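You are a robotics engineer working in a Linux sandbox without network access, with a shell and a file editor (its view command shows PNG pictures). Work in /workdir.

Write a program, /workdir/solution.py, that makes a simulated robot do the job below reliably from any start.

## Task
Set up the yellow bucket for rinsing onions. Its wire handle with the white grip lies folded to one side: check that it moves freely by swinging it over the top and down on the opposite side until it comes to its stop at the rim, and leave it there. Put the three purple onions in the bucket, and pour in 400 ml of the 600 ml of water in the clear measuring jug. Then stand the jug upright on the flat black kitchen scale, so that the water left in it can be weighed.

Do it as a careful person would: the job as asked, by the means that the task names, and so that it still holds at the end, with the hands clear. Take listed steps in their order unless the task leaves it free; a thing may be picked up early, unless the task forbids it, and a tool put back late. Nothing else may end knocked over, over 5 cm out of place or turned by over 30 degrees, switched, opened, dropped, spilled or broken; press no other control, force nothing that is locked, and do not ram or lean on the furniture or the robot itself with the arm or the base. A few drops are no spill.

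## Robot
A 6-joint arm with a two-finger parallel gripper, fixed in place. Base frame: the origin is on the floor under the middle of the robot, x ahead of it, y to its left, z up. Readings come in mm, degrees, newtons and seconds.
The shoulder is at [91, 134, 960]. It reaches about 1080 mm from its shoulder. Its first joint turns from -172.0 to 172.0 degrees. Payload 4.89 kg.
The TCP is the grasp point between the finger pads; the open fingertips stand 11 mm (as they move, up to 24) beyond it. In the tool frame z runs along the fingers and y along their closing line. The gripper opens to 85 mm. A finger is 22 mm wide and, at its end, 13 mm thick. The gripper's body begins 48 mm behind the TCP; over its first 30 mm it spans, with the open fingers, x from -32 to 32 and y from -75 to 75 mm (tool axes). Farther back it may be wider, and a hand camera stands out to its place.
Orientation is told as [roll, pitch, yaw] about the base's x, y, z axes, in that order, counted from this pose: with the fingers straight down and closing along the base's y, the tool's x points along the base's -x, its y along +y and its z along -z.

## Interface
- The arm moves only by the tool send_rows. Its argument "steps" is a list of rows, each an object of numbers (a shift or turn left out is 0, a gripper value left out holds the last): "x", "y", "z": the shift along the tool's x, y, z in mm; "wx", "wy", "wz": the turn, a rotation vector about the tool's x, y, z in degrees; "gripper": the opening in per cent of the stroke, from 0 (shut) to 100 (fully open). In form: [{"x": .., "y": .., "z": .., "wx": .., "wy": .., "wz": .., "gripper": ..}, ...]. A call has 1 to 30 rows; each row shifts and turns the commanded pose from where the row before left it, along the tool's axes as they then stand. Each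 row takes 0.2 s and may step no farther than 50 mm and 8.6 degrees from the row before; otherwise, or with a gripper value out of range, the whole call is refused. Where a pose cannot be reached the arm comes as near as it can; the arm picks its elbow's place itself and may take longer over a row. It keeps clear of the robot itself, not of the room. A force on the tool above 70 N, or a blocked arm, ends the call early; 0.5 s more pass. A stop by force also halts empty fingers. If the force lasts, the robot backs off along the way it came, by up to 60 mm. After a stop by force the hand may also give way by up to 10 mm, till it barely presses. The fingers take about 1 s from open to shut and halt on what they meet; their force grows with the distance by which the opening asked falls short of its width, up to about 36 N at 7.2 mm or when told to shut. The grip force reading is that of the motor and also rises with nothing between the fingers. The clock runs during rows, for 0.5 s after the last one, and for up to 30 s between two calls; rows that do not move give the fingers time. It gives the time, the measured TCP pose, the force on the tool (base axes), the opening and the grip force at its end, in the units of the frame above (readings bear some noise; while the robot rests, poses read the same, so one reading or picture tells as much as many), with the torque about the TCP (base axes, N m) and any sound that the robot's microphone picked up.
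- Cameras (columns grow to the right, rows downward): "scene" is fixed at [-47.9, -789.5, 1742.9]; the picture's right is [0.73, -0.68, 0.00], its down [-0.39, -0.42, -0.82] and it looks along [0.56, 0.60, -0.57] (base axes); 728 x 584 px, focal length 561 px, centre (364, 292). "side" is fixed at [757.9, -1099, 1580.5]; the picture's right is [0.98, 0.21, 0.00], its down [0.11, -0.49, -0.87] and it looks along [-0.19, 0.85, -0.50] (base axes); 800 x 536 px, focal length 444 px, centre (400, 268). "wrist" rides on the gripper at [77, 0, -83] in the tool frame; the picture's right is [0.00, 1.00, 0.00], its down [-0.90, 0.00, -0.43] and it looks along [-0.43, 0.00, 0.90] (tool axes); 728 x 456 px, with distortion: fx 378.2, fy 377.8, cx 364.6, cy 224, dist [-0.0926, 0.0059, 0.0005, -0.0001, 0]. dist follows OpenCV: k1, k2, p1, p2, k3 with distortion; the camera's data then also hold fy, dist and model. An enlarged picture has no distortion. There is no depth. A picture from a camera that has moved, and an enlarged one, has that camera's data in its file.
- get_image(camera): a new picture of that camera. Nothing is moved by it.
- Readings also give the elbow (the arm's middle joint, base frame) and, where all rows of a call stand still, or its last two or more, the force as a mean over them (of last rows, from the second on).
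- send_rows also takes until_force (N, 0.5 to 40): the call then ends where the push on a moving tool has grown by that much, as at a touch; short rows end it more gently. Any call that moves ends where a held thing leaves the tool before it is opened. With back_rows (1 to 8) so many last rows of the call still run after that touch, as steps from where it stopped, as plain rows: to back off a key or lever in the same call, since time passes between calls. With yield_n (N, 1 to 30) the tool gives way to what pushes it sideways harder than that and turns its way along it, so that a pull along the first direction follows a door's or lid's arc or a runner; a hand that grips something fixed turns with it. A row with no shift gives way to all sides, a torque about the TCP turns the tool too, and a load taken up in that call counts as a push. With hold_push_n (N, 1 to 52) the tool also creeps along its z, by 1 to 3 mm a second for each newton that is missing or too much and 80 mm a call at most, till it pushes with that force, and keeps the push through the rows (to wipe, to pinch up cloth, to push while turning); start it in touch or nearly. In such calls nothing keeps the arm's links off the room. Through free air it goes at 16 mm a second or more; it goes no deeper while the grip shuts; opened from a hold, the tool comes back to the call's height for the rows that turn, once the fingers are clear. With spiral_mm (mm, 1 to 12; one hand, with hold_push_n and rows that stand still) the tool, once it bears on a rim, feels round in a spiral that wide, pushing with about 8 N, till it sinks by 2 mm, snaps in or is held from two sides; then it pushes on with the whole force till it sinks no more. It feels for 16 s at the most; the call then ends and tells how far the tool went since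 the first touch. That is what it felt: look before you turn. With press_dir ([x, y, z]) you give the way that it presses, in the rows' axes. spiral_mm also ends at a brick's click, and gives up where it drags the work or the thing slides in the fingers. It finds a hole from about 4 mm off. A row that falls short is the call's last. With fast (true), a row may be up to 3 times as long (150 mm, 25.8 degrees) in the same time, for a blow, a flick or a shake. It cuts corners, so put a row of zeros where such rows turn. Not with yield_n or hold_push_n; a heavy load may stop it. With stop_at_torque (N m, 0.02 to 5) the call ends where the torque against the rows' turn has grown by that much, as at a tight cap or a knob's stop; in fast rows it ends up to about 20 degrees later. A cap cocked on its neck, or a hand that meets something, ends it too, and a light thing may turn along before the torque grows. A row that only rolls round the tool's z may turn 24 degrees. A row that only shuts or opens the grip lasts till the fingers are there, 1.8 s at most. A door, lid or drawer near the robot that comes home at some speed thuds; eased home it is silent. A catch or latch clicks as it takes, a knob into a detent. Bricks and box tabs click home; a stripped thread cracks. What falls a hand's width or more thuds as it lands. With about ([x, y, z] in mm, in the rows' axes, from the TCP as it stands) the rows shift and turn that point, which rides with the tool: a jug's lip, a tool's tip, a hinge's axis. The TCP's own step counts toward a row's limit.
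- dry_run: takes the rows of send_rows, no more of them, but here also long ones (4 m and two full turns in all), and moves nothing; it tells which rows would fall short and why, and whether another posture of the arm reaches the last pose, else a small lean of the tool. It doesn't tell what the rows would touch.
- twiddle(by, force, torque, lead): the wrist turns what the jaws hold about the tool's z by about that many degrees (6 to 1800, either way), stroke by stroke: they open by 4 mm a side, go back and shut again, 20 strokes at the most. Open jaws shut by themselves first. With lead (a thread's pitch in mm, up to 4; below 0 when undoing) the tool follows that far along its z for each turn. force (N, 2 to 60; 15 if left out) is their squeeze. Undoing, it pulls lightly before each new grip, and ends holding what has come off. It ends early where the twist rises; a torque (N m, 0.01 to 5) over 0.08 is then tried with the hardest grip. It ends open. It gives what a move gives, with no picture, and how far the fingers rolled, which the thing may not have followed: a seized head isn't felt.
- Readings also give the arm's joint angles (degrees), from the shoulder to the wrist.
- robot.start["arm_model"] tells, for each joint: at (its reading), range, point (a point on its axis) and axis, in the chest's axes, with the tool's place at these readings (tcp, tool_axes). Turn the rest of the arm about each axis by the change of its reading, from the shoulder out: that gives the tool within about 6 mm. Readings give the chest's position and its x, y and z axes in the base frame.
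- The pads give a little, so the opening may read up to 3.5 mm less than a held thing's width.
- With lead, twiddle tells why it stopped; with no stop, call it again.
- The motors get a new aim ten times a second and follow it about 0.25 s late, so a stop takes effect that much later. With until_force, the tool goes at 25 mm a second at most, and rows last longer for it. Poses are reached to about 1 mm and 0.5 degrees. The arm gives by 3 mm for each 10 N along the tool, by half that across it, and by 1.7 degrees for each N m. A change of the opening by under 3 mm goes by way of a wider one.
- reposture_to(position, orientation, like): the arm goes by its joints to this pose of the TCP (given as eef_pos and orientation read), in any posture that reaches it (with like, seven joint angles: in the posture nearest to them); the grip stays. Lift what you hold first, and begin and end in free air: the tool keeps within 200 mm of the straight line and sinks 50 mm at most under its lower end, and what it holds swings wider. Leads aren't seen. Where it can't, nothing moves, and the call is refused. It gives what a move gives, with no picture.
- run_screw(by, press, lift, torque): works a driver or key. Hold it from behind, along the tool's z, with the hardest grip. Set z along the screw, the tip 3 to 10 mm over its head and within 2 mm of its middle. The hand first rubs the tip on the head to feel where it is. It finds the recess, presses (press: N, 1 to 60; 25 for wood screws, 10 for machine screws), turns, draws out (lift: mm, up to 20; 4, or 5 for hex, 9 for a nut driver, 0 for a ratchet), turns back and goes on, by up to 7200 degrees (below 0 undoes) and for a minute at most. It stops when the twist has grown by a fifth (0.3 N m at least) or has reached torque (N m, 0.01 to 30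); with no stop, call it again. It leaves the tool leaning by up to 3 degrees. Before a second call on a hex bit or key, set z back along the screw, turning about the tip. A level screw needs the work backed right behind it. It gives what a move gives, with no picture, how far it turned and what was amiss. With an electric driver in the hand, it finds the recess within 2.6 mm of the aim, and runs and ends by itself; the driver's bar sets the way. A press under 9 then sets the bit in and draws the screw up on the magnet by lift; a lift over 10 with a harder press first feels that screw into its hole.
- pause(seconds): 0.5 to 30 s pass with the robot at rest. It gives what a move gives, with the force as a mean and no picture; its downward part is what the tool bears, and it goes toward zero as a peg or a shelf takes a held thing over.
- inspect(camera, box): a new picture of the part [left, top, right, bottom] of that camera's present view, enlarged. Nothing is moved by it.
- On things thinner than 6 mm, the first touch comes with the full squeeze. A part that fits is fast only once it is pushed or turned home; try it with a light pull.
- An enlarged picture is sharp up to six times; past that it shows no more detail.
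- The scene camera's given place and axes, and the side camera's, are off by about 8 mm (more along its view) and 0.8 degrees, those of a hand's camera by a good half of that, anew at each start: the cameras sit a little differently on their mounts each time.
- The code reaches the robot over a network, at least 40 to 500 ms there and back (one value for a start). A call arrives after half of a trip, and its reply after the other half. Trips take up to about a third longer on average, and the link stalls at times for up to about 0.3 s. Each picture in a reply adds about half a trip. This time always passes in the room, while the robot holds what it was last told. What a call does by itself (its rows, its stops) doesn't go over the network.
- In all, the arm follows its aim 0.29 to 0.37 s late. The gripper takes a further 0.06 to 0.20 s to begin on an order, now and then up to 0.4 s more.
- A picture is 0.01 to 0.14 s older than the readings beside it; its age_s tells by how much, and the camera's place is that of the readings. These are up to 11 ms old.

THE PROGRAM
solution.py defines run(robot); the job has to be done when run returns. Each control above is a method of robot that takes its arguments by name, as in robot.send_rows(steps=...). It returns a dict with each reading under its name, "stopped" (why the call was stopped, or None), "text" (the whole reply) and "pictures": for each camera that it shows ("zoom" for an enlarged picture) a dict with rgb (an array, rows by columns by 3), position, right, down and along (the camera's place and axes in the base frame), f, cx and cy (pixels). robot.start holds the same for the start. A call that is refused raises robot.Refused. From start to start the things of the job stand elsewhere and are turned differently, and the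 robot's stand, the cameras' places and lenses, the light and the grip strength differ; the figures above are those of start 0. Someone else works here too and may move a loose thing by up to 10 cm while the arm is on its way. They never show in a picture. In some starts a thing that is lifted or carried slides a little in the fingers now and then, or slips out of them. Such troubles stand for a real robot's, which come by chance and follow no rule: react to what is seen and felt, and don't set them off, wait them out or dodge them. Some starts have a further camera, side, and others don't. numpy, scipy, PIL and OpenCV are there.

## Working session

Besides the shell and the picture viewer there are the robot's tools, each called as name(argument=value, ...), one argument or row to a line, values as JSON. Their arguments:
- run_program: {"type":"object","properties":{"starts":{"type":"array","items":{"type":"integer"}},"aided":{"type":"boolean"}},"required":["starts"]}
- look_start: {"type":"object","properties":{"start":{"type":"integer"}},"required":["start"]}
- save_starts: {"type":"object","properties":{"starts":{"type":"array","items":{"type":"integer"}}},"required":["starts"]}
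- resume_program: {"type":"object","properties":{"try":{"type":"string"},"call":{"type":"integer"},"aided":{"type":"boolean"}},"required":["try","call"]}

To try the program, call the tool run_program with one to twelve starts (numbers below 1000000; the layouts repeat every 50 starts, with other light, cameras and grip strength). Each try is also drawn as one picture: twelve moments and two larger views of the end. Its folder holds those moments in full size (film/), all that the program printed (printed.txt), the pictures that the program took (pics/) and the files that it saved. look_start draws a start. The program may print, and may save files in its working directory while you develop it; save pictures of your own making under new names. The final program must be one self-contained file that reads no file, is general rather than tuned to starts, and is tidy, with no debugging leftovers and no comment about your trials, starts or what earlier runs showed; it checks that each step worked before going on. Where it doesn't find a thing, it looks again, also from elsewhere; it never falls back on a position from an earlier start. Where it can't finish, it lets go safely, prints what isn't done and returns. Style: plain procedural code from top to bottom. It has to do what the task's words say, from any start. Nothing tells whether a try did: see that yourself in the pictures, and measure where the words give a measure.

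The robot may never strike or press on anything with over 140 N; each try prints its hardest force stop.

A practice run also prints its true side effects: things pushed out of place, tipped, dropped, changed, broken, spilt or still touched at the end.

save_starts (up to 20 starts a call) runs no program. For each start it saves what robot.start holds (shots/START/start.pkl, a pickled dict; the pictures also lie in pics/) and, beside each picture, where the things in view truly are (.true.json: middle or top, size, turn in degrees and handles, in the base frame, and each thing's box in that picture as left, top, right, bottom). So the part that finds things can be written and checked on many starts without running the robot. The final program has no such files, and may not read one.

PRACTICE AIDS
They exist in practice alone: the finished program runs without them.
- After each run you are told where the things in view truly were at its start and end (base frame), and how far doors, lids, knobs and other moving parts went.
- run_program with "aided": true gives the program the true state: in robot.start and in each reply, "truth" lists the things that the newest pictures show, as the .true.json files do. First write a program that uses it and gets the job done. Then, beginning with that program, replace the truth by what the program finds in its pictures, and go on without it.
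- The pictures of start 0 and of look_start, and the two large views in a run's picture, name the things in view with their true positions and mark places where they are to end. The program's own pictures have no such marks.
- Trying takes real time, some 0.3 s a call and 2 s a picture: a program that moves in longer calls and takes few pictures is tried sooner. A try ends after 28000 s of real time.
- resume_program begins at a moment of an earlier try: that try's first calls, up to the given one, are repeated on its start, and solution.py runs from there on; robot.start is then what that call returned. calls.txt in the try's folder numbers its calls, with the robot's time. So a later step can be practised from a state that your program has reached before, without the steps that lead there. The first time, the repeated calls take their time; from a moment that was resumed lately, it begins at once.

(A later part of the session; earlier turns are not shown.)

```bash
cd /workdir; sed -n 420,800p solution.py
```

```text
        xy += seen - distorted(view, xy)
    directions = np.column_stack([xy, np.ones(len(xy))]) @ view['axes'].T
    return directions / np.linalg.norm(directions, axis=1, keepdims=True)


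def on_level(view, pixels, height):
    """Where the rays of pixels meet the level plane at a height."""
    directions = rays(view, pixels)
    return view['place'] + directions * (height - view['place'][2]) / np.minimum(directions[:, 2:], -1e-3)


def sample(image, pixels, outside=0.0):
    """The image's values at pixels, given as an array of rows by columns by 2."""
    maps = np.asarray(pixels, np.float32)
    return cv2.remap(image, maps[..., 0], maps[..., 1], cv2.INTER_LINEAR, borderValue=(outside,) * 4)


def hidden_by(view, pose, balls):
    """The mask of the pixels that balls, given in the tool frame, may cover."""
    rows, columns = view['hidden'].shape
    pixels = np.dstack(np.meshgrid(np.arange(2, columns, 4), np.arange(2, rows, 4)))
    middles = pose[0] + balls[:, :3] @ pose[1].T - view['place']
    misses = np.linalg.norm(np.cross(rays(view, pixels)[:, None], middles), axis=2) - balls[:, 3]
    coarse = (misses.min(axis=1) < 8).reshape(pixels.shape[:2])
    return cv2.resize(coarse.astype(np.uint8), (columns, rows)) > 0


def look(s):
    """A view from the resting hand, with the part marked that a held thing hides."""
    rest(s, 0.5)
    view = mounted(s['robot'].get_image(camera='wrist')['pictures']['wrist'], s['mount'])
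    if s['held'] is not None:
        view['hidden'] = hidden_by(view, measured_pose(s), s['held'])
    return view


def viewpoint(target, facing, slant, distance):
    """The pose whose camera sees a target, clear of the fingers, on a line `slant` from plumb."""
    axes = hand_axes(facing, slant - 16.0)
    sight = about_z(facing) @ about_y(-slant) @ -UP
    return target - distance * sight - axes @ CAMERA_PLACE, axes


def go_to_view(s, target, facing, slant, distance, leeway=45):
    """Go to the free viewpoint that is most like the one asked for. False if there is none."""
    changes = itertools.product(range(-leeway, leeway + 1, 15), (0, -10, 10, 20, 30), (1, 0.88, 1.15, 0.76))
    for turn, more, scale in sorted(changes, key=lambda c: 20 * abs(c[0]) / leeway + abs(c[1]) + 80 * abs(c[2] - 1)):
        pose = viewpoint(target, facing + turn, slant + more, distance * scale)
        q = inverse(*pose)
        if q is not None and clearance(s, q) > 35:
            return travel(s, *pose)
    return False


def hand_facing(s):
    return bearing(-measured_pose(s)[1][:, 0])


# ---------------------------------------------------------------- the bench

def level_grid(middle, half, step, height):
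    """Points of a level square, as an array of rows (along y) by columns (along x) by 3."""
    x, y = np.meshgrid(*(np.arange(m - h, m + h + 1e-6, step) for m, h in zip(middle[:2], half)))
    return np.dstack([x, y, np.full(x.shape, height)])


def tints(rgb, wood):
    """How much redder, and how much yellower, than the bench's wood each pixel is."""
    logs = np.log(np.asarray(rgb, np.float32) + 4) - np.log(wood + 4).astype(np.float32)
    return logs[..., 0] - logs[..., 1], logs[..., 1] - logs[..., 2]


def is_wood(rgb, wood):
    red, yellow = tints(rgb, wood)
    return (red > -0.045) & (red < 0.16) & (yellow > -0.06) & (yellow < 0.2) & (rgb[..., 1] > 0.45 * wood[1])


def wood_colour(views):
    """The commonest bright colour in the middle of the bench; it is the white balance for all that follows."""
    points = level_grid(BENCH_MIDDLE, 0.6 * BENCH_HALF, 4.0, BASE[2] - 60)
    pixels = np.vstack([sample(view['rgb'], project(view, points))[in_sight(view, points)] for view in views]).astype(float)
    pixels = pixels[pixels[:, 1] > 0.6 * np.percentile(pixels[:, 1], 75)]
    return np.median(pixels[np.hypot(*tints(pixels, np.median(pixels, axis=0))) < 0.15], axis=0)


def grain(view, points, wood):
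    """The wood's grain as the view shows it at points of a grid, and where wood is shown."""
    rgb = sample(view['rgb'], project(view, points))
    shade = np.log(rgb.sum(axis=2, dtype=np.float32) + 10)
    shown = is_wood(cv2.blur(rgb, (5, 5)), wood).astype(np.uint8)
    shown = cv2.morphologyEx(shown, cv2.MORPH_CLOSE, np.ones((13, 13)))
    return cv2.GaussianBlur(shade, (0, 0), 1.2) - cv2.GaussianBlur(shade, (0, 0), 6), shown


def peak_offset(before, top, after):
    return 0.5 * (before - after) / (before + after - 2 * top - 1e-9)


def grain_matches(views, wood, height, reach):
    """Rows (view, other view, pixel, other pixel) for patches of grain that two views share."""
    points, half = level_grid(BENCH_MIDDLE, BENCH_HALF, 1.0, height), 16
    grains = [grain(view, points, wood) for view in views]
    edge, matches = half + reach + 1, []
    for i, j in itertools.combinations(range(len(views)), 2):
        shared = cv2.erode(grains[i][1] & grains[j][1], np.ones((45, 45)))
        shared[:edge] = shared[-edge:] = shared[:, :edge] = shared[:, -edge:] = 0
        corners = cv2.goodFeaturesToTrack(grains[i][0], 60, 0.005, 22, mask=shared, blockSize=11)
        for u, v in [] if corners is None else corners[:, 0].astype(int):
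            patch = grains[i][0][v - half:v + half + 1, u - half:u + half + 1]
            area = grains[j][0][v - edge + 1:v + edge, u - edge + 1:u + edge]
            scores = cv2.matchTemplate(area, patch, cv2.TM_CCOEFF_NORMED)
            _, top, _, (a, b) = cv2.minMaxLoc(scores)
            if top > 0.75 and 0 < a < 2 * reach and 0 < b < 2 * reach:
                shift = [a - reach + peak_offset(*scores[b, a - 1:a + 2]),
                         b - reach + peak_offset(*scores[b - 1:b + 2, a]), 0]
                matches.append([i, j, *project(views[i], points[v, u]), *project(views[j], points[v, u] + shift)])
    return np.array(matches).reshape(-1, 6)


def calibrate(s, views):
    """Find the bench's height and how the camera sits on its mount. False if too little is seen."""
    s['wood'] = wood_colour(views)
    pictures = [view['raw'] for view in views]
    guess = np.append(np.zeros(6), BASE[2] - 60)

    def misses(values, matches):
        ends = np.zeros((2, len(matches), 3))
        for number, picture in enumerate(pictures):
            view = mounted(picture, values[:6])
            for end in (0, 1):
                rows = matches[:, end] == number
                ends[end, rows] = on_level(view, matches[rows, 2 + 2 * end:4 + 2 * end], values[6])
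        return np.append((ends[0] - ends[1])[:, :2], (values - guess) / [5, 5, 5, 0.5, 0.5, 0.5, 20])

    values = guess
    for reach in (30, 6):
        matches = grain_matches([mounted(p, values[:6]) for p in pictures], s['wood'], values[6], reach)
        if len(matches) < 25:
            return False
        for spread in (5, 0.5):
            values = least_squares(misses, values, loss='cauchy', f_scale=spread, args=(matches,)).x
    s['mount'], s['bench'] = values[:6], values[6]
    return np.median(np.abs(misses(values, matches))) < 0.8


# ---------------------------------------------------------------- seeing the bucket

def yellow_mask(s, view):
    rgb = cv2.GaussianBlur(view['rgb'].astype(np.float32), (0, 0), 0.8)
    red, yellow = tints(rgb, s['wood'])
    strong = rgb[..., 1] - rgb[..., 2] * s['wood'][1] / s['wood'][2] > 22
    return cv2.morphologyEx(((yellow > 0.26) & (red < 0.4) & strong).astype(np.uint8), cv2.MORPH_OPEN, np.ones((3, 3)))


def outline_rays(s, views):
    """Origins and directions of the rays along the outlines of large yellow patches, and their patch's number."""
    origins, directions = [np.zeros((0, 3))], [np.zeros((0, 3))]
    for view in views:
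        for contour in cv2.findContours(yellow_mask(s, view), cv2.RETR_EXTERNAL, cv2.CHAIN_APPROX_NONE)[0]:
            pixels = contour[::3, 0].astype(float)
            pixels = pixels[in_picture(view, pixels)]
            if cv2.contourArea(contour) > 5000:
                directions.append(rays(view, pixels))
                origins.append(np.tile(view['place'], (len(pixels), 1)))
    patches = np.repeat(range(len(origins)), [len(part) for part in origins])
    return np.vstack(origins), np.vstack(directions), patches


def outline_misses(s, outline, middle, spout=None):
    """By how much each ray passes outside a bucket that stands at a place."""
    origins, directions, _ = outline
    heights, radii = BUCKET_OUTLINE.T
    lengths = (s['bench'] + heights[:, None] - origins[:, 2]) / np.minimum(directions[:, 2], -1e-3)
    x, y = (origins[:, i] + lengths * directions[:, i] - middle[i] for i in (0, 1))
    misses = np.hypot(x, y) - radii[:, None]
    if spout is not None:
        aside = wrapped(np.degrees(np.arctan2(y[-1], x[-1])) - spout)
        misses[-1] -= SPOUT_JUT * np.exp(-(aside / SPOUT_SPREAD) ** 2)
    return misses.min(axis=0) * np.abs(directions[:, 2])


def agreement(misses, spread=1.5):
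    return np.sum(np.exp(-0.5 * (misses / spread) ** 2))


def fit_bucket(s, outline, near, spout=None):
    """The foot of the bucket that fits the outline, looked for near a place; or None.

    Rays well inside the bucket's shape do not count against it: they edge what is in front of it.
    Nor do patches that lie wholly outside it: they are other yellow things.
    """
    fits = []
    for spreads in ((8, 4, 2), (2,)):
        middle = near[:2]
        for spread in spreads:
            middle = least_squares(lambda m: outline_misses(s, outline, m, spout), middle,
                                   loss='arctan', f_scale=spread, x_scale=0.01).x
        fits.append((middle, outline_misses(s, outline, middle, spout)))
    middle, misses = max(fits, key=lambda fit: agreement(fit[1]))
    counted = (misses > -4) & np.isin(outline[2], outline[2][misses < 4])
    return np.append(middle, s['bench']) if agreement(misses) > max(40, 0.45 * counted.sum()) else None


def see_bucket(s, views):
    """The bucket's foot and the bearing of its spout; None for what the views do not show."""
    outline = outline_rays(s, views)
    if len(outline[0]) < 80:
        return None, None
    sparse = tuple(part[::len(part) // 80] for part in outline)
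    places = level_grid(BENCH_MIDDLE, BENCH_HALF, 18.0, 0).reshape(-1, 3)
    misses = [outline_misses(s, sparse, place) for place in places]
    foot = fit_bucket(s, outline, places[np.argmax([agreement(m, 9) - 0.5 * np.sum(m > 18) for m in misses])])
    if foot is None:
        return None, None
    spout = max(range(0, 360, 3), key=lambda angle: agreement(outline_misses(s, outline, foot, angle)))
    if agreement(outline_misses(s, outline, foot, spout)) < agreement(outline_misses(s, outline, foot)) + 8:
        return foot, None
    *middle, spout = least_squares(lambda v: outline_misses(s, outline, v[:2], v[2]), [*foot[:2], spout],
                                   loss='arctan', f_scale=2).x
    return np.append(middle, s['bench']), spout


def grip_middle(bucket, facing):
    return bucket['foot'] + GRIP_PLACE[0] * heading(facing) + GRIP_PLACE[1] * UP


def see_grip(s, view, facing):
    """Whether the white grip lies at the rim, on the side of the bucket with a given bearing."""
    middle, hinge = grip_middle(s['bucket'], facing), heading(facing + 90)
    across = unit(np.cross(hinge, view['place'] - middle))
    across *= np.sign(across @ (heading(facing) - UP))
    along, out = np.meshgrid(np.arange(-36, 37, 3.0), np.arange(-8, 26, 1.0))
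    points = middle + along[..., None] * hinge + out[..., None] * across
    rgb = sample(view['rgb'], project(view, points))
    red, yellow = tints(rgb, s['wood'])
    white = (np.abs(red + 0.06) < 0.08) & (yellow < -0.05) & (yellow > -0.3) & (rgb[..., 1] > 0.5 * s['wood'][1])
    shares = white.mean(axis=1)
    return max(shares[row - 3:row].min() - shares[row + 6:row + 10].mean() for row in range(10, 23)) > 0.45


def see_bare_wall(s, view, facing):
    """Whether a view from outside shows only the bucket's yellow wall where the grip would lie."""
    middle = grip_middle(s['bucket'], facing)
    points = middle + 3 * heading(facing) + np.arange(-30, 31, 3)[None, :, None] * heading(facing + 90)
    outside = unit(view['place'] - middle) @ heading(facing) > 0.15
    return outside and sample(yellow_mask(s, view), project(view, points)).mean() > 0.8


def see_free_mouth(s, view):
    """Whether a view from above shows no wire or grip across the bucket's mouth."""
    points = level_grid(s['bucket']['foot'], (BUCKET_RIM, BUCKET_RIM), 1.0, s['bench'] + BUCKET_HEIGHT)
    mouth = in_sight(view, points) & (np.linalg.norm((points - s['bucket']['foot'])[..., :2], axis=2) < BUCKET_RIM - 20)
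    rgb = sample(view['rgb'], project(view, points))
    pale = (tints(rgb, s['wood'])[1] < 0.15) & (rgb[..., 1] > 0.4 * s['wood'][1])
    return mouth.mean() > 0.3 and pale[mouth].mean() < 0.005


# ---------------------------------------------------------------- seeing the onions

def onion_discs(s, view, points, in_bucket=False):
    """The points of a flat grid at which the view shows the middle of an onion.

    Onions are reddish discs of the right size, and much of each is purple, save in the bucket's yellow light.
    """
    red, yellow = tints(cv2.GaussianBlur(view['rgb'], (0, 0), 1.0), s['wood'])
    if in_bucket:
        reddish = purple = (red > 0.1) & (red - yellow / 2 > 0.17)
    else:
        reddish, purple = (red > 0.17) & (yellow < -0.04), yellow < -0.17 - 0.12 * red
    pixels, step = project(view, points), np.linalg.norm(points[0, 1] - points[0, 0])
    mask, purple = (sample(part.astype(np.uint8), pixels) for part in (reddish, purple))
    mask = cv2.morphologyEx(mask, cv2.MORPH_CLOSE, np.ones((5, 5) if in_bucket else (9, 9)))
    for contour in cv2.findContours(mask, cv2.RETR_CCOMP, cv2.CHAIN_APPROX_SIMPLE)[0]:
        if cv2.contourArea(contour) * step ** 2 < 600:
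            cv2.drawContours(mask, [contour], 0, 1, cv2.FILLED)
    depth, onions = cv2.distanceTransform(mask, cv2.DIST_L2, 5) * step, []
    while depth.max() > 0.65 * ONION_RADIUS:
        radius, peak = depth.max(), points[np.unravel_index(depth.argmax(), depth.shape)]
        away = np.linalg.norm(points - peak, axis=2)
        if radius < 1.3 * ONION_RADIUS and purple[away < radius].mean() > 0.3:
            onions.append(points[(away < radius + 4) & (depth > radius / 2)].mean(axis=0))
        depth[away < (1.2 if in_bucket else 1.5) * radius] = 0
    return onions


def see_onions(s, view):
    """The onions that lie on the bench, outside the bucket."""
    onions = onion_discs(s, view, level_grid(BENCH_MIDDLE, BENCH_HALF, 1.5, s['bench'] + ONION_RADIUS))
    return [onion for onion in onions if not s['bucket'] or flat_distance(onion, s['bucket']['foot']) > BUCKET_FOOT]


def see_onions_in_bucket(s, view):
    floor = level_grid(s['bucket']['foot'], (BUCKET_RIM, BUCKET_RIM), 1.5, s['bench'] + ONION_RADIUS + 4)
    return onion_discs(s, view, floor, in_bucket=True)


def see_onion_at(s, view, place):
    """The middle of the onion that lies near a place, measured across the line of sight; or None."""
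    sight = unit(place - view['place'])
    right, offsets = unit(np.cross(view['axes'][:, 1], sight)), np.arange(-70, 70, 1.0)
    points = place + offsets[None, :, None] * right + offsets[:, None, None] * np.cross(sight, right)
    near = [onion for onion in onion_discs(s, view, points) if np.linalg.norm(onion - place) < 15]
    return np.append(near[0][:2], place[2]) if near else None


# ---------------------------------------------------------------- seeing the jug

def on_rings(values, radius, width, step):
    """For each point of a grid, the mean of the values on a circle around it."""
    count = np.ceil((radius + width) / step)
    away = np.hypot(*np.mgrid[-count:count + 1, -count:count + 1]) * step
    kernel = np.clip((width / 2 - np.abs(away - radius)) / step + 0.5, 0, 1)
    return cv2.filter2D(values.astype(np.float32), -1, kernel / kernel.sum(), borderType=cv2.BORDER_CONSTANT)


def dark_lines(view, points, step):
    """How much each point of a level grid looks like part of a fine dark line."""
    shade = np.log(sample(view['rgb'], project(view, points)).sum(axis=2, dtype=np.float32) + 10)
    return in_sight(view, points) * np.clip(cv2.GaussianBlur(shade, (0, 0), 3 / step) - shade, -0.06, 0.06)


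def see_jug(s, views, middle=BENCH_MIDDLE, half=BENCH_HALF, least=0.034, step=1.5):
    """The foot of the full jug, or None.

    It is known by the dark ring in its bottom, and by the dark edge and the greyness of its water.
    """
    floor = level_grid(middle, half, step, s['bench'])
    ring, water = floor + JUG_RING_HEIGHT * UP, floor + JUG_WATER_HEIGHT * UP
    ring_lines, water_lines = (sum(dark_lines(view, points, step) for view in views) for points in (ring, water))
    grey, seen = 0, 0
    for view in views:
        shown = in_sight(view, water)
        grey += shown * np.clip(-sum(tints(sample(view['rgb'], project(view, water)), s['wood'])), -0.05, 0.25)
        seen += shown
    marks = (on_rings(ring_lines, JUG_RING, 1.6, step), on_rings(water_lines, JUG_WATER - 1.5, 1.6, step),
             on_rings(grey, JUG_WATER - 3, 4, step) - on_rings(grey, JUG_WATER + 4, 4, step))
    scores = np.cbrt(np.prod(np.maximum(marks, 0), axis=0)) / np.sqrt(np.maximum(on_rings(seen, JUG_WATER, 4, step), 0.3))
    return floor[np.unravel_index(scores.argmax(), scores.shape)] if scores.max() > least else None


def handle_scores(s, view, foot):
    """For each whole bearing, how much the view looks as if the jug's handle stuck out there.

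    The clear plastic shows as a bar that is greyer than wood, and lighter than dark things.
    """
    rgb = cv2.GaussianBlur(view['rgb'].astype(np.float32), (0, 0), 1.5)
    outs, tangents = (np.array([heading(angle + turn) for angle in range(360)]) for turn in (0, 90))
    line = foot + np.arange(66, 99, 2)[:, None, None] * outs + (JUG_HEIGHT - 14) * UP
    strips = np.array([sample(rgb, project(view, line + aside * tangents)) for aside in (-16, -6, 0, 6, 16)])
    shown = in_sight(view, line - 16 * tangents) & in_sight(view, line + 16 * tangents)
    greyness, lightness = -sum(tints(strips, s['wood'])), np.log(strips[..., 1] + 4)
    dark = np.all(strips[[0, 4], ..., 1] < 0.55 * s['wood'][1], axis=0)
    marks = np.where(dark, lightness / 2.5, greyness)
    contrast = np.minimum(marks[1:3].mean(axis=0) - marks[0], marks[2:4].mean(axis=0) - marks[4])
    return np.mean(shown * np.clip(contrast, -0.02, 0.06), axis=0)


def best_bearing(scores):
    """The bearing at which the scores peak, or None if no peak stands out."""
    aside = wrapped(np.arange(360) - scores.argmax())
    if scores.max() < max(0.015, 2 * scores[np.abs(aside) > 20].max()):
        return None
    weights = np.maximum(scores - scores.max() / 2, 0) * (np.abs(aside) < 12)
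    return float(wrapped(scores.argmax() + np.average(aside, weights=weights)))


# ---------------------------------------------------------------- seeing the scale

def oblong_kernel(half, angle, step):
    offsets = np.arange(-np.ceil(160 / step), np.ceil(160 / step) + 1) * step
    x, y = np.meshgrid(offsets, offsets)
    along, across = (np.abs(x * way[0] + y * way[1]) for way in (heading(angle), heading(angle + 90)))
    return np.clip(np.minimum(half[0] - along, half[1] - across) / step + 0.5, 0, 1).astype(np.float32)


def wood_and_darkest(s, views, points):
    """At which points some view shows wood, and how dark against wood the darkest view shows them."""
    wood, darkest = np.zeros(points.shape[:2], np.float32), np.full(points.shape[:2], np.inf)
    for view in views:
        rgb, shown = sample(cv2.blur(view['rgb'], (3, 3)), project(view, points)), in_sight(view, points)
        wood = np.maximum(wood, shown & (sum(tints(rgb, s['wood'])) > -0.08) & (rgb[..., 0] > 0.5 * s['wood'][0]))
```

```bash
cd /workdir; sed -n 800,1200p solution.py
```

```text
        wood = np.maximum(wood, shown & (sum(tints(rgb, s['wood'])) > -0.08) & (rgb[..., 0] > 0.5 * s['wood'][0]))
        darkest = np.where(shown, np.minimum(darkest, rgb.max(axis=2) / s['wood'].max()), darkest)
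    return wood, darkest


def see_scale(s, views, step=4.0):
    """The middle of the scale's pan and the way to its display, or None for both.

    The scale is a black oblong with wood around it.
    """
    points = level_grid(BENCH_MIDDLE, BENCH_HALF + 150, step, s['bench'] + SCALE_HEIGHT)
    wood, darkest = wood_and_darkest(s, views, points)
    black, best = ((darkest < 0.45) & (wood == 0)).astype(np.float32), (0.0, None, None)
    for angle in range(0, 180, 5):
        body = oblong_kernel(SCALE_HALF, angle, step)
        border = oblong_kernel(SCALE_HALF + 14, angle, step) - body
        scores = (cv2.filter2D(black - 3 * wood, -1, body / body.sum(), borderType=cv2.BORDER_CONSTANT)
                  + cv2.filter2D(wood - black, -1, border / border.sum(), borderType=cv2.BORDER_CONSTANT))
        if scores.max() > best[0]:
            best = (scores.max(), points[np.unravel_index(scores.argmax(), scores.shape)], heading(angle))
    score, centre, way = best
    if score < 0.9:
        return None, None
    along, across = (points - centre) @ way, (points - centre) @ np.cross(UP, way)
    lit = np.isfinite(darkest) & (darkest > 0.55) & (np.abs(across) < 30) & (np.abs(np.abs(along) - DISPLAY_OFFSET) < 12)
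    way = way if np.sum(np.sign(along[lit])) >= 0 else -way
    return centre - PAN_OFFSET * way, way


def see_scale_in_place(s, view):
    """Whether a view, of a part of the scale at least, shows its edges where they were."""
    middle, way = s['pan'] + PAN_OFFSET * s['display'], s['display']
    points = level_grid(middle, (170, 170), 2.0, middle[2])
    wood, darkest = wood_and_darkest(s, [view], points)
    outside = np.max(np.abs((points - middle) @ np.stack([way, np.cross(UP, way)], 1)) - SCALE_HALF, axis=2)
    inner, outer = (np.isfinite(darkest) & (outside > least) & (outside < least + 15) for least in (-27, 12))
    return min(inner.sum(), outer.sum()) > 200 and max(wood[inner].mean(), np.mean(darkest[outer] < 0.45)) < 0.06


def see_jug_on_pan(s, view, step=1.5):
    """Whether a view from above shows the jug's water, a bluish disc, upon the scale's pan."""
    points = level_grid(s['pan'], (90, 90), step, s['pan'][2] + JUG_REST_HEIGHT)
    blue = -tints(sample(view['rgb'], project(view, points)), s['wood'])[0]
    scores = on_rings(blue, JUG_REST - 4, 5, step) - on_rings(blue, JUG_REST + 5, 5, step)
    return scores[np.linalg.norm((points - s['pan'])[..., :2], axis=2) < 28].max() > 0.05


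# ---------------------------------------------------------------- seeing what else stands there

def see_clutter(s, views, step=12.0):
    """Points that fill what else stands near the onions: the room through which no view shows wood."""
    floor = level_grid(BENCH_MIDDLE, BENCH_HALF + [40, 150], step, s['bench'])
    points = floor + np.arange(4, 290, step)[:, None, None, None] * UP
    free, seen = np.zeros((2, *points.shape[:3]), int)
    for view in views:
        wood = cv2.erode(is_wood(cv2.blur(view['rgb'], (5, 5)), s['wood']).astype(np.float32), np.ones((3, 3)))
        free += (sample(wood, project(view, points.reshape(-1, floor.shape[1], 3))) > 0.5).reshape(free.shape)
        seen += in_sight(view, points)
    top = cv2.morphologyEx((2 * free[0] > np.maximum(seen[0], 2)).astype(np.uint8), cv2.MORPH_OPEN, np.ones((3, 3)))
    cv2.fillConvexPoly(top, cv2.convexHull(cv2.findNonZero(top)), 1)
    filled = np.logical_and.accumulate((free == 0) & (seen > 0), axis=0) & (cv2.erode(top, np.ones((3, 3))) > 0)

    def away(place):
        return np.linalg.norm((floor - place)[..., :2], axis=2)

    to_onion = np.min([away(onion) for onion in s['onions']], axis=0)
    filled &= (to_onion > ONION_RADIUS + 14) & (to_onion < 250) & (away(s['pan']) > 160)
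    filled &= (away(s['bucket']['foot']) > BUCKET_RIM + 50) & (away(s['jug']['foot']) > JUG_BAR + 15)
    return cKDTree(points[filled]) if filled.any() else None


# ---------------------------------------------------------------- going to look

def look_round(s, places):
    rise(s)
    views = []
    for x, y, z, facing, lean in places:
        travel(s, np.array([x, y, z], float), hand_axes(facing, lean))
        views.append(look(s))
    return views


def onions_on_bench(s, views):
    """Each onion once, as seen from most nearly above, the nearest to the robot first."""
    sightings = [(flat_distance(onion, view['place']), onion) for view in views for onion in see_onions(s, view)]
    onions = []
    for _, onion in sorted(sightings, key=lambda sighting: sighting[0]):
        if all(flat_distance(onion, other) > 45 for other in onions):
            onions.append(onion)
    return sorted(onions, key=lambda onion: flat_distance(onion, BASE))


def survey(s):
    """Calibrate the camera on the bench and find the things of the job."""
    views, missing = [], ['the bench']
    for places in ROUNDS:
        views += look_round(s, places)
        if not calibrate(s, views):
            continue
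        views = [mounted(view['raw'], s['mount']) for view in views]
        (bucket, spout), (s['pan'], s['display']) = see_bucket(s, views), see_scale(s, views)
        jug, s['onions'] = see_jug(s, views), onions_on_bench(s, views)
        found = {'the bucket': bucket, 'the jug': jug, 'the scale': s['pan'], 'the onions': s['onions'] or None}
        missing = [name for name, place in found.items() if place is None]
        if not missing and len(s['onions']) >= ONIONS:
            break
    if missing:
        raise Unfinished(' and '.join(missing) + ' could not be found')
    facing = best_bearing(np.mean([handle_scores(s, view, jug) for view in views], axis=0))
    s['bucket'], s['jug'] = {'foot': bucket, 'spout': spout}, {'foot': jug, 'facing': facing}
    s['clutter'] = see_clutter(s, views)
    if facing is None:
        find_jug(s)


def find_bucket(s, with_spout=False):
    """Measure the bucket afresh; its spout takes at least two views that agree."""
    rise(s)
    bucket, views = s['bucket'], []
    for turn in (0, 70, -70, 140, -140, 0):
        go_to_view(s, bucket['foot'] + HINGE_HEIGHT * UP, bearing(bucket['foot'] - BASE) + turn, 20, 360)
        view = look(s)
        foot, _ = see_bucket(s, [view])
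        if foot is None:
            continue
        views = views + [view] if flat_distance(foot, bucket['foot']) < 8 else [view]
        bucket['foot'] = foot
        if not with_spout:
            return
        foot, spout = see_bucket(s, views) if len(views) > 1 else (None, None)
        if spout is not None:
            bucket.update(foot=foot, spout=spout)
            return
    raise Unfinished('the bucket could not be found again')


def bucket_in_place(s, view, leeway):
    """Whether a view shows the bucket near where it was; if so, its place is noted."""
    foot = fit_bucket(s, outline_rays(s, [view]), s['bucket']['foot'], s['bucket']['spout'])
    if foot is None or flat_distance(foot, s['bucket']['foot']) > leeway:
        return False
    s['bucket']['foot'] = foot
    return True


def find_grip(s, likely):
    """On which side the handle lies, as a turn from the spout (0 or 180); None if that is not clear.

    The rim may hide the far side from the hand. The handle lies there if it is neither seen on the
    near side nor standing up.
    """
    bucket, bare = s['bucket'], []
    for turn in (likely, 180 - likely):
        side = bucket['spout'] + turn
        if not go_to_view(s, grip_middle(bucket, side), side + 180, 30, 230, 90):
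            continue
        view = look(s)
        if not bucket_in_place(s, view, 12):
            return None
        if see_grip(s, view, side):
            return turn
        if see_bare_wall(s, view, side):
            bare.append(turn)
    if len(bare) == 1 and go_to_view(s, bucket['foot'] + HINGE_HEIGHT * UP, bearing(bucket['foot'] - BASE), 10, 360, 180):
        if see_free_mouth(s, look(s)):
            return 180 - bare[0]
    return None


def find_onions(s):
    """Search the bench again for onions. False if there are none."""
    for places in ROUNDS:
        s['onions'] = onions_on_bench(s, look_round(s, places))
        if s['onions']:
            return True
    return False


def onion_in_place(s):
    """Look from where the hand is whether the first onion lies where it did; its place is noted anew."""
    (before, *others), view = s['onions'], look(s)
    onion = see_onion_at(s, view, before)
    if onion is not None:
        s['onions'][0] = onion
        return True
    seen = [place for place in see_onions(s, view) if all(flat_distance(place, other) > 35 for other in others)]
    s['onions'] = sorted(seen, key=lambda place: flat_distance(place, before))[:1] + others
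    return False


def count_onions_in_bucket(s):
    count = 0
    for turn in (0, 120):
        go_to_view(s, s['bucket']['foot'] + ONION_RADIUS * UP, hand_facing(s) + turn, 0, 440, 180)
        view = look(s)
        foot, _ = see_bucket(s, [view])
        if foot is not None:
            s['bucket']['foot'] = foot
            count = max(count, len(see_onions_in_bucket(s, view)))
        if count >= ONIONS:
            break
    return count


def find_jug(s):
    """Measure the jug afresh, and the bearing of its handle from at least three views that agree; or False."""
    rise(s)
    jug, scores = s['jug'], []
    jug['facing'] = None
    for turn, slant in 2 * ((150, 0), (90, 15), (0, 10), (-90, 15), (-150, 0)):
        go_to_view(s, jug['foot'] + JUG_WATER_HEIGHT * UP, bearing(jug['foot'] - BASE) + turn, slant, 320)
        view = look(s)
        foot = see_jug(s, [view])
        if foot is None:
            foot, view = see_jug(s, look_round(s, ROUNDS[len(scores) % 2])), None
        if foot is None:
            continue
        if flat_distance(foot, jug['foot']) > 6:
            scores = []
        jug['foot'] = foot
        if view is not None:
            scores.append(handle_scores(s, view, foot))
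        if len(scores) >= 3:
            jug['facing'] = best_bearing(np.mean(scores, axis=0))
            if jug['facing'] is not None:
                return True
    return False


def jug_in_place(s):
    """Look from where the hand is whether the jug still stands where it was measured."""
    foot = see_jug(s, [look(s)], s['jug']['foot'], (100, 100), least=0.008)
    return foot is not None and flat_distance(foot, s['jug']['foot']) < 5


# ---------------------------------------------------------------- the bucket's handle

def handle_pose(bucket, style, angle, reach, opening, lean):
    """The pose and opening that bring the lower finger's tip to a point of SWING.

    The fingers straddle the wire style['spot'] degrees round its bow from the grip, where the
    bucket's spout is not in the way, and the hand may sway along the wire to stay within reach.
    """
    side, hinge = heading(bucket['facing']), heading(bucket['facing'] + 90)
    a, spot, slope = np.radians([angle, style['spot'], angle - lean])
    outwards = np.cos(spot) * (np.sin(a) * side + np.cos(a) * UP) + np.sin(spot) * hinge
    falling = np.cos(a) * side - np.sin(a) * UP
    along = np.sin(slope) * falling - np.cos(slope) * outwards
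    closing = style['roll'] * (np.cos(slope) * falling + np.sin(slope) * outwards)
    axes = np.stack([np.cross(closing, along), closing, along], 1) @ about_y(style['sway'])
    tip = [-11.0 * np.sign(style['sway']), style['roll'] * opening / 2 * np.clip(angle / 12, -1, 1),
           24.0 - 13.0 * (opening / OPEN) ** 3]
    return bucket['foot'] + HINGE_HEIGHT * UP + reach * outwards - axes @ tip, axes, opening


def swing_pose(bucket, style, station):
    """The pose at a row of SWING, or between two, with the leans that the arm can reach."""
    columns = (*SWING.T[:3], style['leans'])
    return handle_pose(bucket, style, *(np.interp(station, range(len(SWING)), c) for c in columns))


def reachable_leans(bucket, style):
    """For each row of SWING, the nearest lean that the arm can reach; None if one has none."""
    leans = []
    for station, (angle, reach, opening, wish) in enumerate(SWING):
        leeway = 16 if UNDER <= station <= LIFTED else 44
        for change in sorted(range(-leeway, leeway + 1, 4), key=abs):
            if inverse(*handle_pose(bucket, style, angle, reach + 4, opening, wish + change)[:2]) is not None:
                leans.append(wish + change)
                break
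        else:
            return None
    return np.array(leans)


def plan_swing(s, tried):
    """Where to take the wire and how to hold the hand, unlike the ways that were tried at this place.

    A finger that leans too little, or is too near the hinge, pushes the light bucket away.
    """
    bucket, styles = s['bucket'], []
    for spot, side, roll, sway in itertools.product((30, 38, 46, 54), (1, -1), (1, -1), range(-48, 49, 12)):
        style = {'spot': side * spot, 'roll': roll, 'sway': sway, 'leans': None}
        style['leans'] = reachable_leans(bucket, style)
        if style['leans'] is not None:
            miss = np.abs(style['leans'] - SWING[:, 3])
            cost = spot ** 3 / 3500 + miss[UNDER:OVER].mean() + miss.mean() + 0.15 * abs(sway)
            cost += 8 * sum(flat_distance(foot, bucket['foot']) < 10 and side * other['spot'] > 0 and roll == other['roll']
                            for foot, other in tried)
            styles.append((cost, style))
    for _, style in sorted(styles, key=lambda entry: entry[0]):
        poses = [swing_pose(bucket, style, station) for station in np.arange(0, CLEAR + 0.1, 0.5)]
        path = joint_path(poses)
        if path is not None and min(clearance(s, q, pose[2], pads=False) for q, pose in zip(path, poses)) > 3:
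            return style
    raise Unfinished("the bucket's handle is out of reach")


def swing_along(s, style, first, last, step, **options):
    """Go from one row of SWING to another. False if cut short."""
    def pose_at(share):
        return swing_pose(s['bucket'], style, first + share * (last - first))
    return (move(s, *pose_at(0)[:2], step=step, **options)
            and follow(s, paced(pose_at, step, 4.0), **options))


def carry_handle_over(s, tried):
    """Lift the wire on a finger, carry it over the top and lower it to its stop. False if cut short."""
    style = plan_swing(s, tried)
    tried.append((s['bucket']['foot'], style))
    if not (travel(s, *swing_pose(s['bucket'], style, 0)[:2]) and bucket_in_place(s, look(s), 6)
            and swing_along(s, style, 0, BESIDE, 10, until_force=4) and bucket_in_place(s, look(s), 6)):
        return False
    if not (swing_along(s, style, BESIDE, UNDER, 4) and swing_along(s, style, UNDER, OVER, 9)
            and bucket_in_place(s, look(s), 25)):
        set_fingers(s, OPEN)
        position, axes = measured_pose(s)
        move(s, position - 50 * axes[:, 2], step=10)
        return False
    leans = reachable_leans(s['bucket'], style)
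    if leans is not None:
        style['leans'][OVER + 1:] = leans[OVER + 1:]
    if swing_along(s, style, OVER, DOWN, 6, until_force=4):
        return swing_along(s, style, DOWN, CLEAR, 8)
    position = measured_pose(s)[0]
    move(s, position + 18 * heading(bearing(position - s['bucket']['foot'])), step=6)
    return False


def swing_handle(s):
    """Swing the handle from the side where it lies to the other, and see that it lies there."""
    bucket, folded, tried, measured = s['bucket'], None, [], s['bucket']['spout'] is not None
    for _ in range(6):
        if not measured:
            find_bucket(s, with_spout=True)
        lies = find_grip(s, 0 if folded is None else 180 - folded)
        folded = lies if folded is None else folded
        if lies is not None and lies != folded:
            return
        if lies is None and (measured or folded is None):
            measured = False
            continue
        bucket['facing'] = bucket['spout'] + folded
        measured = carry_handle_over(s, tried)
    raise Unfinished("the handle is not seen to lie on the opposite side")


# ---------------------------------------------------------------- the onions

def plan_onion_grasp(s, onion, blocked):
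    """The hand's axes that leave most room around an onion, unlike those that were blocked."""
    roll, best = measured_joints(s)[5], None
    for lean, facing in itertools.product((0, 12, -12, 24, -24, 36), range(-180, 180, 15)):
        axes = hand_axes(facing, lean)
        path = joint_path([(onion - back * axes[:, 2], axes) for back in (0, 40, 85, 130)])
        if path is None or clearance(s, path[-1]) < 5:
            continue
        gap = min(clearance(s, q, ignore=onion) for q in path)
        score = min(gap, 15) + 0.3 * min(gap, 40) - 0.3 * abs(lean) - abs(path[0, 5] - roll) / 50
        score -= 20 * sum(abs(axes[:, 1] @ other[:, 1]) > 0.85 for other in blocked)
        if best is None or score > best[0]:
            best = (score, axes)
    if best is None:
        raise Unfinished('an onion is out of reach')
    return best[1]


def holds_onion(s):
    return 40 < finger_gap(s) < 78


def grip_onion(s, axes, blocked):
    """Close in on the first onion, looking again at each stage, and shut the fingers. False if that failed."""
    for back in (55, 3, None):
        if not onion_in_place(s):
            return False
        if back and not move(s, s['onions'][0] - back * axes[:, 2], step=20, until_force=5):
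            blocked.append(axes)
            return False
    set_fingers(s, 0)
    if not holds_onion(s):
        blocked.append(axes)
    return holds_onion(s)


def take_onion(s, blocked):
    """Take the first onion; with or without it, the hand comes out the way it went in. False if without."""
    axes = plan_onion_grasp(s, s['onions'][0], blocked)
    hover = s['onions'][0] - 130 * axes[:, 2]
    if not travel(s, hover, axes):
        return False
    if grip_onion(s, axes, blocked):
        s['taken_at'], s['onions'] = measured_pose(s), s['onions'][1:]
        s['held'] = np.array([[0, 0, 3, ONION_RADIUS + 3]])
    else:
        set_fingers(s, OPEN)
    return move(s, hover, step=20) and holds_onion(s)


def plan_release(s):
    """The lowest pose in the bucket to let an onion go."""
```

```bash
cd /workdir; sed -n 1200,1549p solution.py
```

```text
    """The lowest pose in the bucket to let an onion go."""
    foot, roll, best = s['bucket']['foot'], measured_joints(s)[5], None
    for lean, facing, shift in itertools.product((0, 10, -10), range(-180, 180, 20), (15, 35)):
        axes, lowest = hand_axes(facing, lean), None
        for height in (320, 260, 200, *range(150, 50, -15)):
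            place = foot + shift * heading(facing) + height * UP
            q = inverse(place, axes)
            if q is None or clearance(s, q) < 12:
                break
            lowest = (height + abs(q[5] - roll) / 20 + 0.3 * abs(lean), place, axes)
        if lowest and (best is None or lowest[0] < best[0]):
            best = lowest
    if best is None or best[1][2] > foot[2] + 200:
        raise Unfinished('the hand cannot reach down into the bucket')
    return best[1:]


def lay_onion_in_bucket(s):
    """Carry the held onion down into the bucket and let it go. False if it slipped on the way."""
    for attempt in range(4):
        if attempt:
            find_bucket(s)
        place, axes = plan_release(s)
        above = np.append(place[:2], s['bench'] + 320)
        if travel(s, above, axes) and bucket_in_place(s, look(s), 8):
            move(s, place, step=20, until_force=3)
            if measured_pose(s)[0][2] < place[2] + 45:
                set_fingers(s, OPEN)
                s['held'] = None
                move(s, above)
                return True
        set_fingers(s, 0)
        if not holds_onion(s):
            return False
    raise Unfinished('the hand does not get into the bucket')


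def load_onions(s):
    """Put the onions in the bucket one by one, and count them there."""
    laid, blocked = 0, []
    for _ in range(12):
        if laid >= ONIONS or not s['onions']:
            count = count_onions_in_bucket(s)
            if count >= ONIONS:
                return
            if not find_onions(s):
                if laid >= ONIONS:
                    return
                raise Unfinished(f'only {count} onions are in the bucket, and no more are to be seen')
            laid = count
        if take_onion(s, blocked) and lay_onion_in_bucket(s):
            laid, blocked = laid + 1, []
        else:
            s['held'] = None
            set_fingers(s, OPEN)
    raise Unfinished('an onion could not be taken')


# ---------------------------------------------------------------- the jug

def jug_hand_axes(spout, tilt, hold):
    """The hand on the jug's handle, the spout towards a bearing and tipped down by `tilt`.

    A hold tells on which side the camera is (roll), how far the hand leans to the side, from what
    height it comes down (hover), and how high on the jug the fingers are.
    """
    return about_z(spout) @ about_y(tilt - JUG_TAPER) @ hand_axes(hold['roll'], hold['lean'])


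def standing_pose(foot, spout, hold):
    """The hand on the handle of the upright jug whose foot is at a place."""
    return foot - HOLD_OUT * heading(spout) + hold['height'] * UP, jug_hand_axes(spout, 0, hold)


def pouring_pose(plan, tilt):
    """The hand with the jug's lip over the plan's aim and all of the jug just above the bucket's rim.

    Up to ENTRY_TILT, before water runs, the jug comes in from nearer to the robot.
    """
    turn = about_z(plan['spout']) @ about_y(tilt)
    drop = (turn @ [JUG_LIP - JUG_FOOT, 0, JUG_HEIGHT])[2]
    lip = plan['aim'] + max(0, 1 - tilt / ENTRY_TILT) * plan['pull'] + (BUCKET_HEIGHT + 25 + max(drop, 10)) * UP
    position = lip + turn @ [-JUG_LIP - HOLD_OUT, 0, plan['hold']['height'] - JUG_HEIGHT]
    return position, jug_hand_axes(plan['spout'], tilt, plan['hold'])


def jug_balls(hold):
    """Balls in the tool frame that stand for the held jug."""
    balls = [(*(out * heading(angle) + height * UP), 20)
             for angle in range(0, 360, 45) for out, height in ((34, 18), (38, 72), (42, 128))]
    balls = np.array(balls + [(JUG_LIP - 15, 0, JUG_HEIGHT - 12, 16), (-JUG_BAR, 0, 40, 16)])
    position, axes = standing_pose(np.zeros(3), 0, hold)
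    return np.column_stack([(balls[:, :3] - position) @ axes, balls[:, 3]])


def plan_pour(s, hold):
    """Where to hold the lip, and with the spout at which bearing, so that the arm can tip the jug; or None."""
    foot, roll, best = s['bucket']['foot'], measured_joints(s)[5], (np.inf, None)
    inwards = -heading(bearing(foot - BASE))
    for short, spout, pull in itertools.product((0, 30, 60), range(-180, 180, 10), range(0, 241, 40)):
        plan = {'aim': foot + short * inwards - 10 * heading(spout), 'pull': pull * inwards, 'spout': spout, 'hold': hold}
        path = joint_path(pouring_pose(plan, tilt) for tilt in range(0, LAST_TILT + 1, 6))
        if path is None:
            continue
        cost = np.abs(path[:, 4] - 90).max() + abs(path[0, 5] - roll) / 8 + pull / 10 + short
        cost += 3 * max(0, 25 - path[:, 2].min())
        if cost < best[0] and min(clearance(s, q, HOLD_WIDTH, ignore=s['jug']) for q in path) > 5:
            best = (cost, plan)
    return best[1]


def plan_standing(s, foot, hold):
    """The pose that stands the jug at a place with the hand on the robot's side of it, or None."""
    for turn in sorted(range(-135, 136, 15), key=abs):
        position, axes = standing_pose(foot, bearing(foot - BASE) + turn, hold)
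        path = joint_path([(position + height * UP, axes) for height in (0, 60, 120)])
        if path is not None and np.abs(path[:, 5]).max() < 150:
            return position, axes
    return None


def plan_hold(s):
    """How to take the jug's handle so that the hand has room, and can pour and reach the scale."""
    jug = s['jug']
    for hover, lean, roll in itertools.product((120, 70), (0, 8, -8, 16, -16), (90, -90)):
        hold = {'lean': lean, 'roll': roll, 'hover': hover, 'height': HOLD_HEIGHT}
        position, axes = standing_pose(jug['foot'], jug['facing'] + 180, hold)
        path = joint_path([(position + height * UP, axes) for height in (0, 60, hover)])
        if (path is not None and min(clearance(s, q, ignore=jug) for q in path) > 8
                and plan_standing(s, s['pan'], hold) and plan_pour(s, hold)):
            return hold
    raise Unfinished("the jug's handle is out of reach")


def load(s, seconds):
    """What the hand bears, in grams or millilitres."""
    return -rest(s, seconds)[2] * ML_PER_NEWTON


def holds_jug(s):
    """Whether the fingers still span the handle; it is noted how far the jug has slid in them."""
    hold = s['hold']
    if abs(finger_gap(s) - HOLD_WIDTH) > 5:
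        return False
    hold['height'] = HOLD_HEIGHT + np.clip(SLIDE_PER_GAP * (hold['gap'] - finger_gap(s)), 0, 35)
    s['held'] = jug_balls(hold)
    return True


def lower(s, position):
    """Lower the held thing till it stands, the hand being about at a position. False if it met nothing."""
    if move(s, position - 25 * UP, step=8, until_force=3):
        return False
    return move(s, measured_pose(s)[0] - 3 * UP, step=3)


def release(s):
    set_fingers(s, OPEN)
    s['held'] = None
    move(s, measured_pose(s)[0] + 110 * UP, step=20)


def lift_jug(s):
    """Grip the handle and lift it; whether the jug then hangs in the hand."""
    position = s['taken_at'][0]
    if not move(s, position, step=20, until_force=3):
        return False
    set_fingers(s, 0)
    s['hold']['gap'] = finger_gap(s)
    return (holds_jug(s) and move(s, position + 25 * UP, step=5) and load(s, 2) > 250
            and rise(s, 300) and holds_jug(s))


def take_jug(s):
    """Come down on the jug's handle, looking again at each stage, and lift the jug."""
    for _ in range(6):
        if not find_jug(s):
            raise Unfinished("the jug's handle could not be made out")
        s['hold'] = plan_hold(s)
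        position, axes = s['taken_at'] = standing_pose(s['jug']['foot'], s['jug']['facing'] + 180, s['hold'])
        if not (travel(s, position + s['hold']['hover'] * UP, axes) and jug_in_place(s)
                and move(s, position + 65 * UP, step=20, until_force=3) and jug_in_place(s)):
            continue
        if lift_jug(s) and s['hold']['height'] < HOLD_HEIGHT + 12:
            s['jug'] = None
            return
        if holds_jug(s):
            lower(s, position)
        release(s)
    raise Unfinished('the jug could not be taken')


def grip_jug_anew(s):
    """Stand the jug where it was taken, and grip its handle lower down again."""
    position, axes = s['taken_at']
    if travel(s, position + 90 * UP, axes, step=25, turn=4) and holds_jug(s) and lower(s, position):
        set_fingers(s, OPEN)
        s['held'] = None
        if lift_jug(s):
            return
    raise Unfinished('the jug slid in the fingers and could not be gripped anew')


def carry_jug(s, position, axes):
    """Carry the jug to a pose, with a new grip if it has slid far in the fingers."""
    if s['hold']['height'] > HOLD_HEIGHT + 22:
        grip_jug_anew(s)
    if not (travel(s, position, axes, step=25, turn=4) and holds_jug(s)):
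        raise Unfinished('the jug slipped or was stopped on its way')


def sight_past_jug(s, see, position, axes):
    """What `see` finds as the hand turns at a pose. The held jug hides a part of each view."""
    views, found = [], (None, None)
    for turn in (0, 60, 120, -60, -120):
        q = inverse(position, about_z(turn) @ axes)
        if found[0] is None and q is not None and clearance(s, q, HOLD_WIDTH) > 5:
            carry_jug(s, position, about_z(turn) @ axes)
            views.append(look(s))
            found = see(s, views)
    return found


def bring_jug_to_bucket(s):
    """Hold the upright jug ready by the bucket, seen to be in its place; gives the pour's plan."""
    for _ in range(6):
        plan, height = plan_pour(s, s['hold']), s['hold']['height']
        if plan is None:
            raise Unfinished('the arm cannot tip the jug over the bucket')
        foot, _ = sight_past_jug(s, see_bucket, *pouring_pose(plan, 0))
        if foot is None:
            raise Unfinished('the bucket could not be found again')
        if flat_distance(foot, s['bucket']['foot']) < 15:
            carry_jug(s, *pouring_pose(plan, 0))
            if abs(s['hold']['height'] - height) < 5:
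                return plan
        s['bucket']['foot'] = foot
    raise Unfinished('the bucket does not stay in its place')


def tip_jug(s, plan, last, turn):
    """Tip the jug on or back to a tilt, a few rows at a time. False if cut short."""
    jug_axes = measured_pose(s)[1] @ jug_hand_axes(plan['spout'], 0, plan['hold']).T
    first = np.degrees(np.arctan2(jug_axes[:, 2] @ heading(plan['spout']), jug_axes[2, 2]))
    tilts = [first, ENTRY_TILT, last] if (first - ENTRY_TILT) * (last - ENTRY_TILT) < -50 else [first, last]
    for start, end in zip(tilts, tilts[1:]):
        poses = paced(lambda share: pouring_pose(plan, start + share * (end - start)), 15, turn)
        count = len(poses) if max(start, end) <= ENTRY_TILT else 8
        if not all(follow(s, poses[row:row + count]) for row in range(0, len(poses), count)):
            return False
    return True


def pour(s):
    """Pour in ever smaller helpings, and weigh the jug after each, till the hand bears POUR_ML less."""
    plan = bring_jug_to_bucket(s)
    full, tilt, poured = load(s, 20), FIRST_TILT, 0.0
    try:
        for _ in range(9):
            if not tip_jug(s, plan, tilt, 1.5):
                break
            for _ in range(3):
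                rest(s, 1)
            tip_jug(s, plan, tilt - 12, 2.5)
            rest(s, 1)
            poured = full - load(s, 8 if tilt == FIRST_TILT else 20)
            if poured > POUR_ML - 9 or not holds_jug(s):
                break
            tilt = min(tilt + min((POUR_ML - poured) / ML_PER_DEGREE - 0.2, 7), LAST_TILT)
    finally:
        tip_jug(s, plan, 0, 3)
    if not holds_jug(s):
        raise Unfinished('the jug slipped out of the hand')
    if poured < POUR_ML - 25:
        raise Unfinished(f'only {poured:.0f} ml were poured')
    return poured


def bring_jug_to_scale(s):
    """Hold the jug above the pan, seen to be in its place."""
    for _ in range(4):
        pose = plan_standing(s, s['pan'], s['hold'])
        if pose is None:
            raise Unfinished('the scale is out of reach')
        above, axes = pose[0] + 120 * UP, pose[1]
        carry_jug(s, above, axes)
        if see_scale_in_place(s, look(s)):
            return
        pan, display = sight_past_jug(s, see_scale, above, axes)
        if pan is None:
            raise Unfinished('the scale could not be found again')
        if display @ s['display'] < 0:
            pan, display = pan + 2 * PAN_OFFSET * display, -display
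        if flat_distance(pan, s['pan']) < 12:
            carry_jug(s, above, axes)
            return
        s['pan'], s['display'] = pan, display
    raise Unfinished('the scale does not stay in its place')


def stand_jug_on_scale(s):
    """Lower the jug till the pan bears it, let go, and see from above that it stands there."""
    bring_jug_to_scale(s)
    position = np.append(measured_pose(s)[0][:2], s['pan'][2] + HOLD_HEIGHT)
    if not (move(s, position + 70 * UP, step=20) and lower(s, position)):
        raise Unfinished("the jug did not meet the scale's pan")
    release(s)
    s['jug'] = {'foot': s['pan'], 'facing': None}
    for turn in (0, 90, 90):
        go_to_view(s, s['pan'] + 80 * UP, hand_facing(s) + turn, 0, 320, 180)
        if see_jug_on_pan(s, look(s)):
            return
    raise Unfinished('the jug is not seen to stand on the pan')


# ---------------------------------------------------------------- the job

def let_go(s):
    """Put what the hand holds back where it was taken, and lift the open hand clear."""
    rest(s, 0.5)
    if s['held'] is not None and finger_gap(s) > 20:
        position, axes = s['taken_at']
        rise(s)
        if not (travel(s, position + 60 * UP, axes, step=25, turn=4) and lower(s, position)) and finger_gap(s) > 20:
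            raise Unfinished('what it holds would fall')
    set_fingers(s, OPEN)
    rise(s)


def run(robot):
    s = {'robot': robot, 'reading': robot.start, 'mount': np.zeros(6), 'bench': BASE[2] - 60,
         'bucket': None, 'jug': None, 'onions': [], 'clutter': None, 'held': None}
    undone = ['swing the handle over', 'put the onions in the bucket', 'pour the water', 'stand the jug on the scale']
    try:
        survey(s)
        swing_handle(s)
        undone.pop(0)
        load_onions(s)
        undone.pop(0)
        take_jug(s)
        poured = pour(s)
        undone.pop(0)
        stand_jug_on_scale(s)
        print(f'The job is done; {poured:.0f} ml were poured.')
    except (Unfinished, robot.Refused) as trouble:
        print(f"Not done: {', '.join(undone)}. Why: {trouble}.")
        try:
            let_go(s)
        except (Unfinished, robot.Refused) as trouble:
            print(f'The hand could not let go. Why: {trouble}.')
```

```bash
cd /workdir; mkdir -p dev/src_pinch; cp src/*.py dev/src_pinch/; cp dev/src_052/*.py src/; cat src/*.py | cmp - solution.py && echo "src == solution.py"; ls runs | tail -8; cat dev/ends.py
```

```text
src == solution.py
056_start523
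057_start523
058_start307
058_start328
058_start329
058_start342
058_start347
058_start523
import sys,glob; sys.path.insert(0,'/workdir'); sys.path.insert(0,'/workdir/dev')
import cv2,numpy as np
ims=[]
for d in sorted(glob.glob('/workdir/runs/%03d_*'%int(sys.argv[1]))):
    im=cv2.imread(sorted(glob.glob(d+'/pics/*wrist.png'))[-1])[0:330,130:600].copy()
    cv2.putText(im,d.split('start')[1],(5,25),0,0.9,(0,0,255),2); ims.append(im)
while len(ims)%4: ims.append(ims[0]*0)
cv2.imwrite('/workdir/m.png',np.vstack([np.hstack(ims[i:i+4]) for i in range(0,len(ims),4)]))
```

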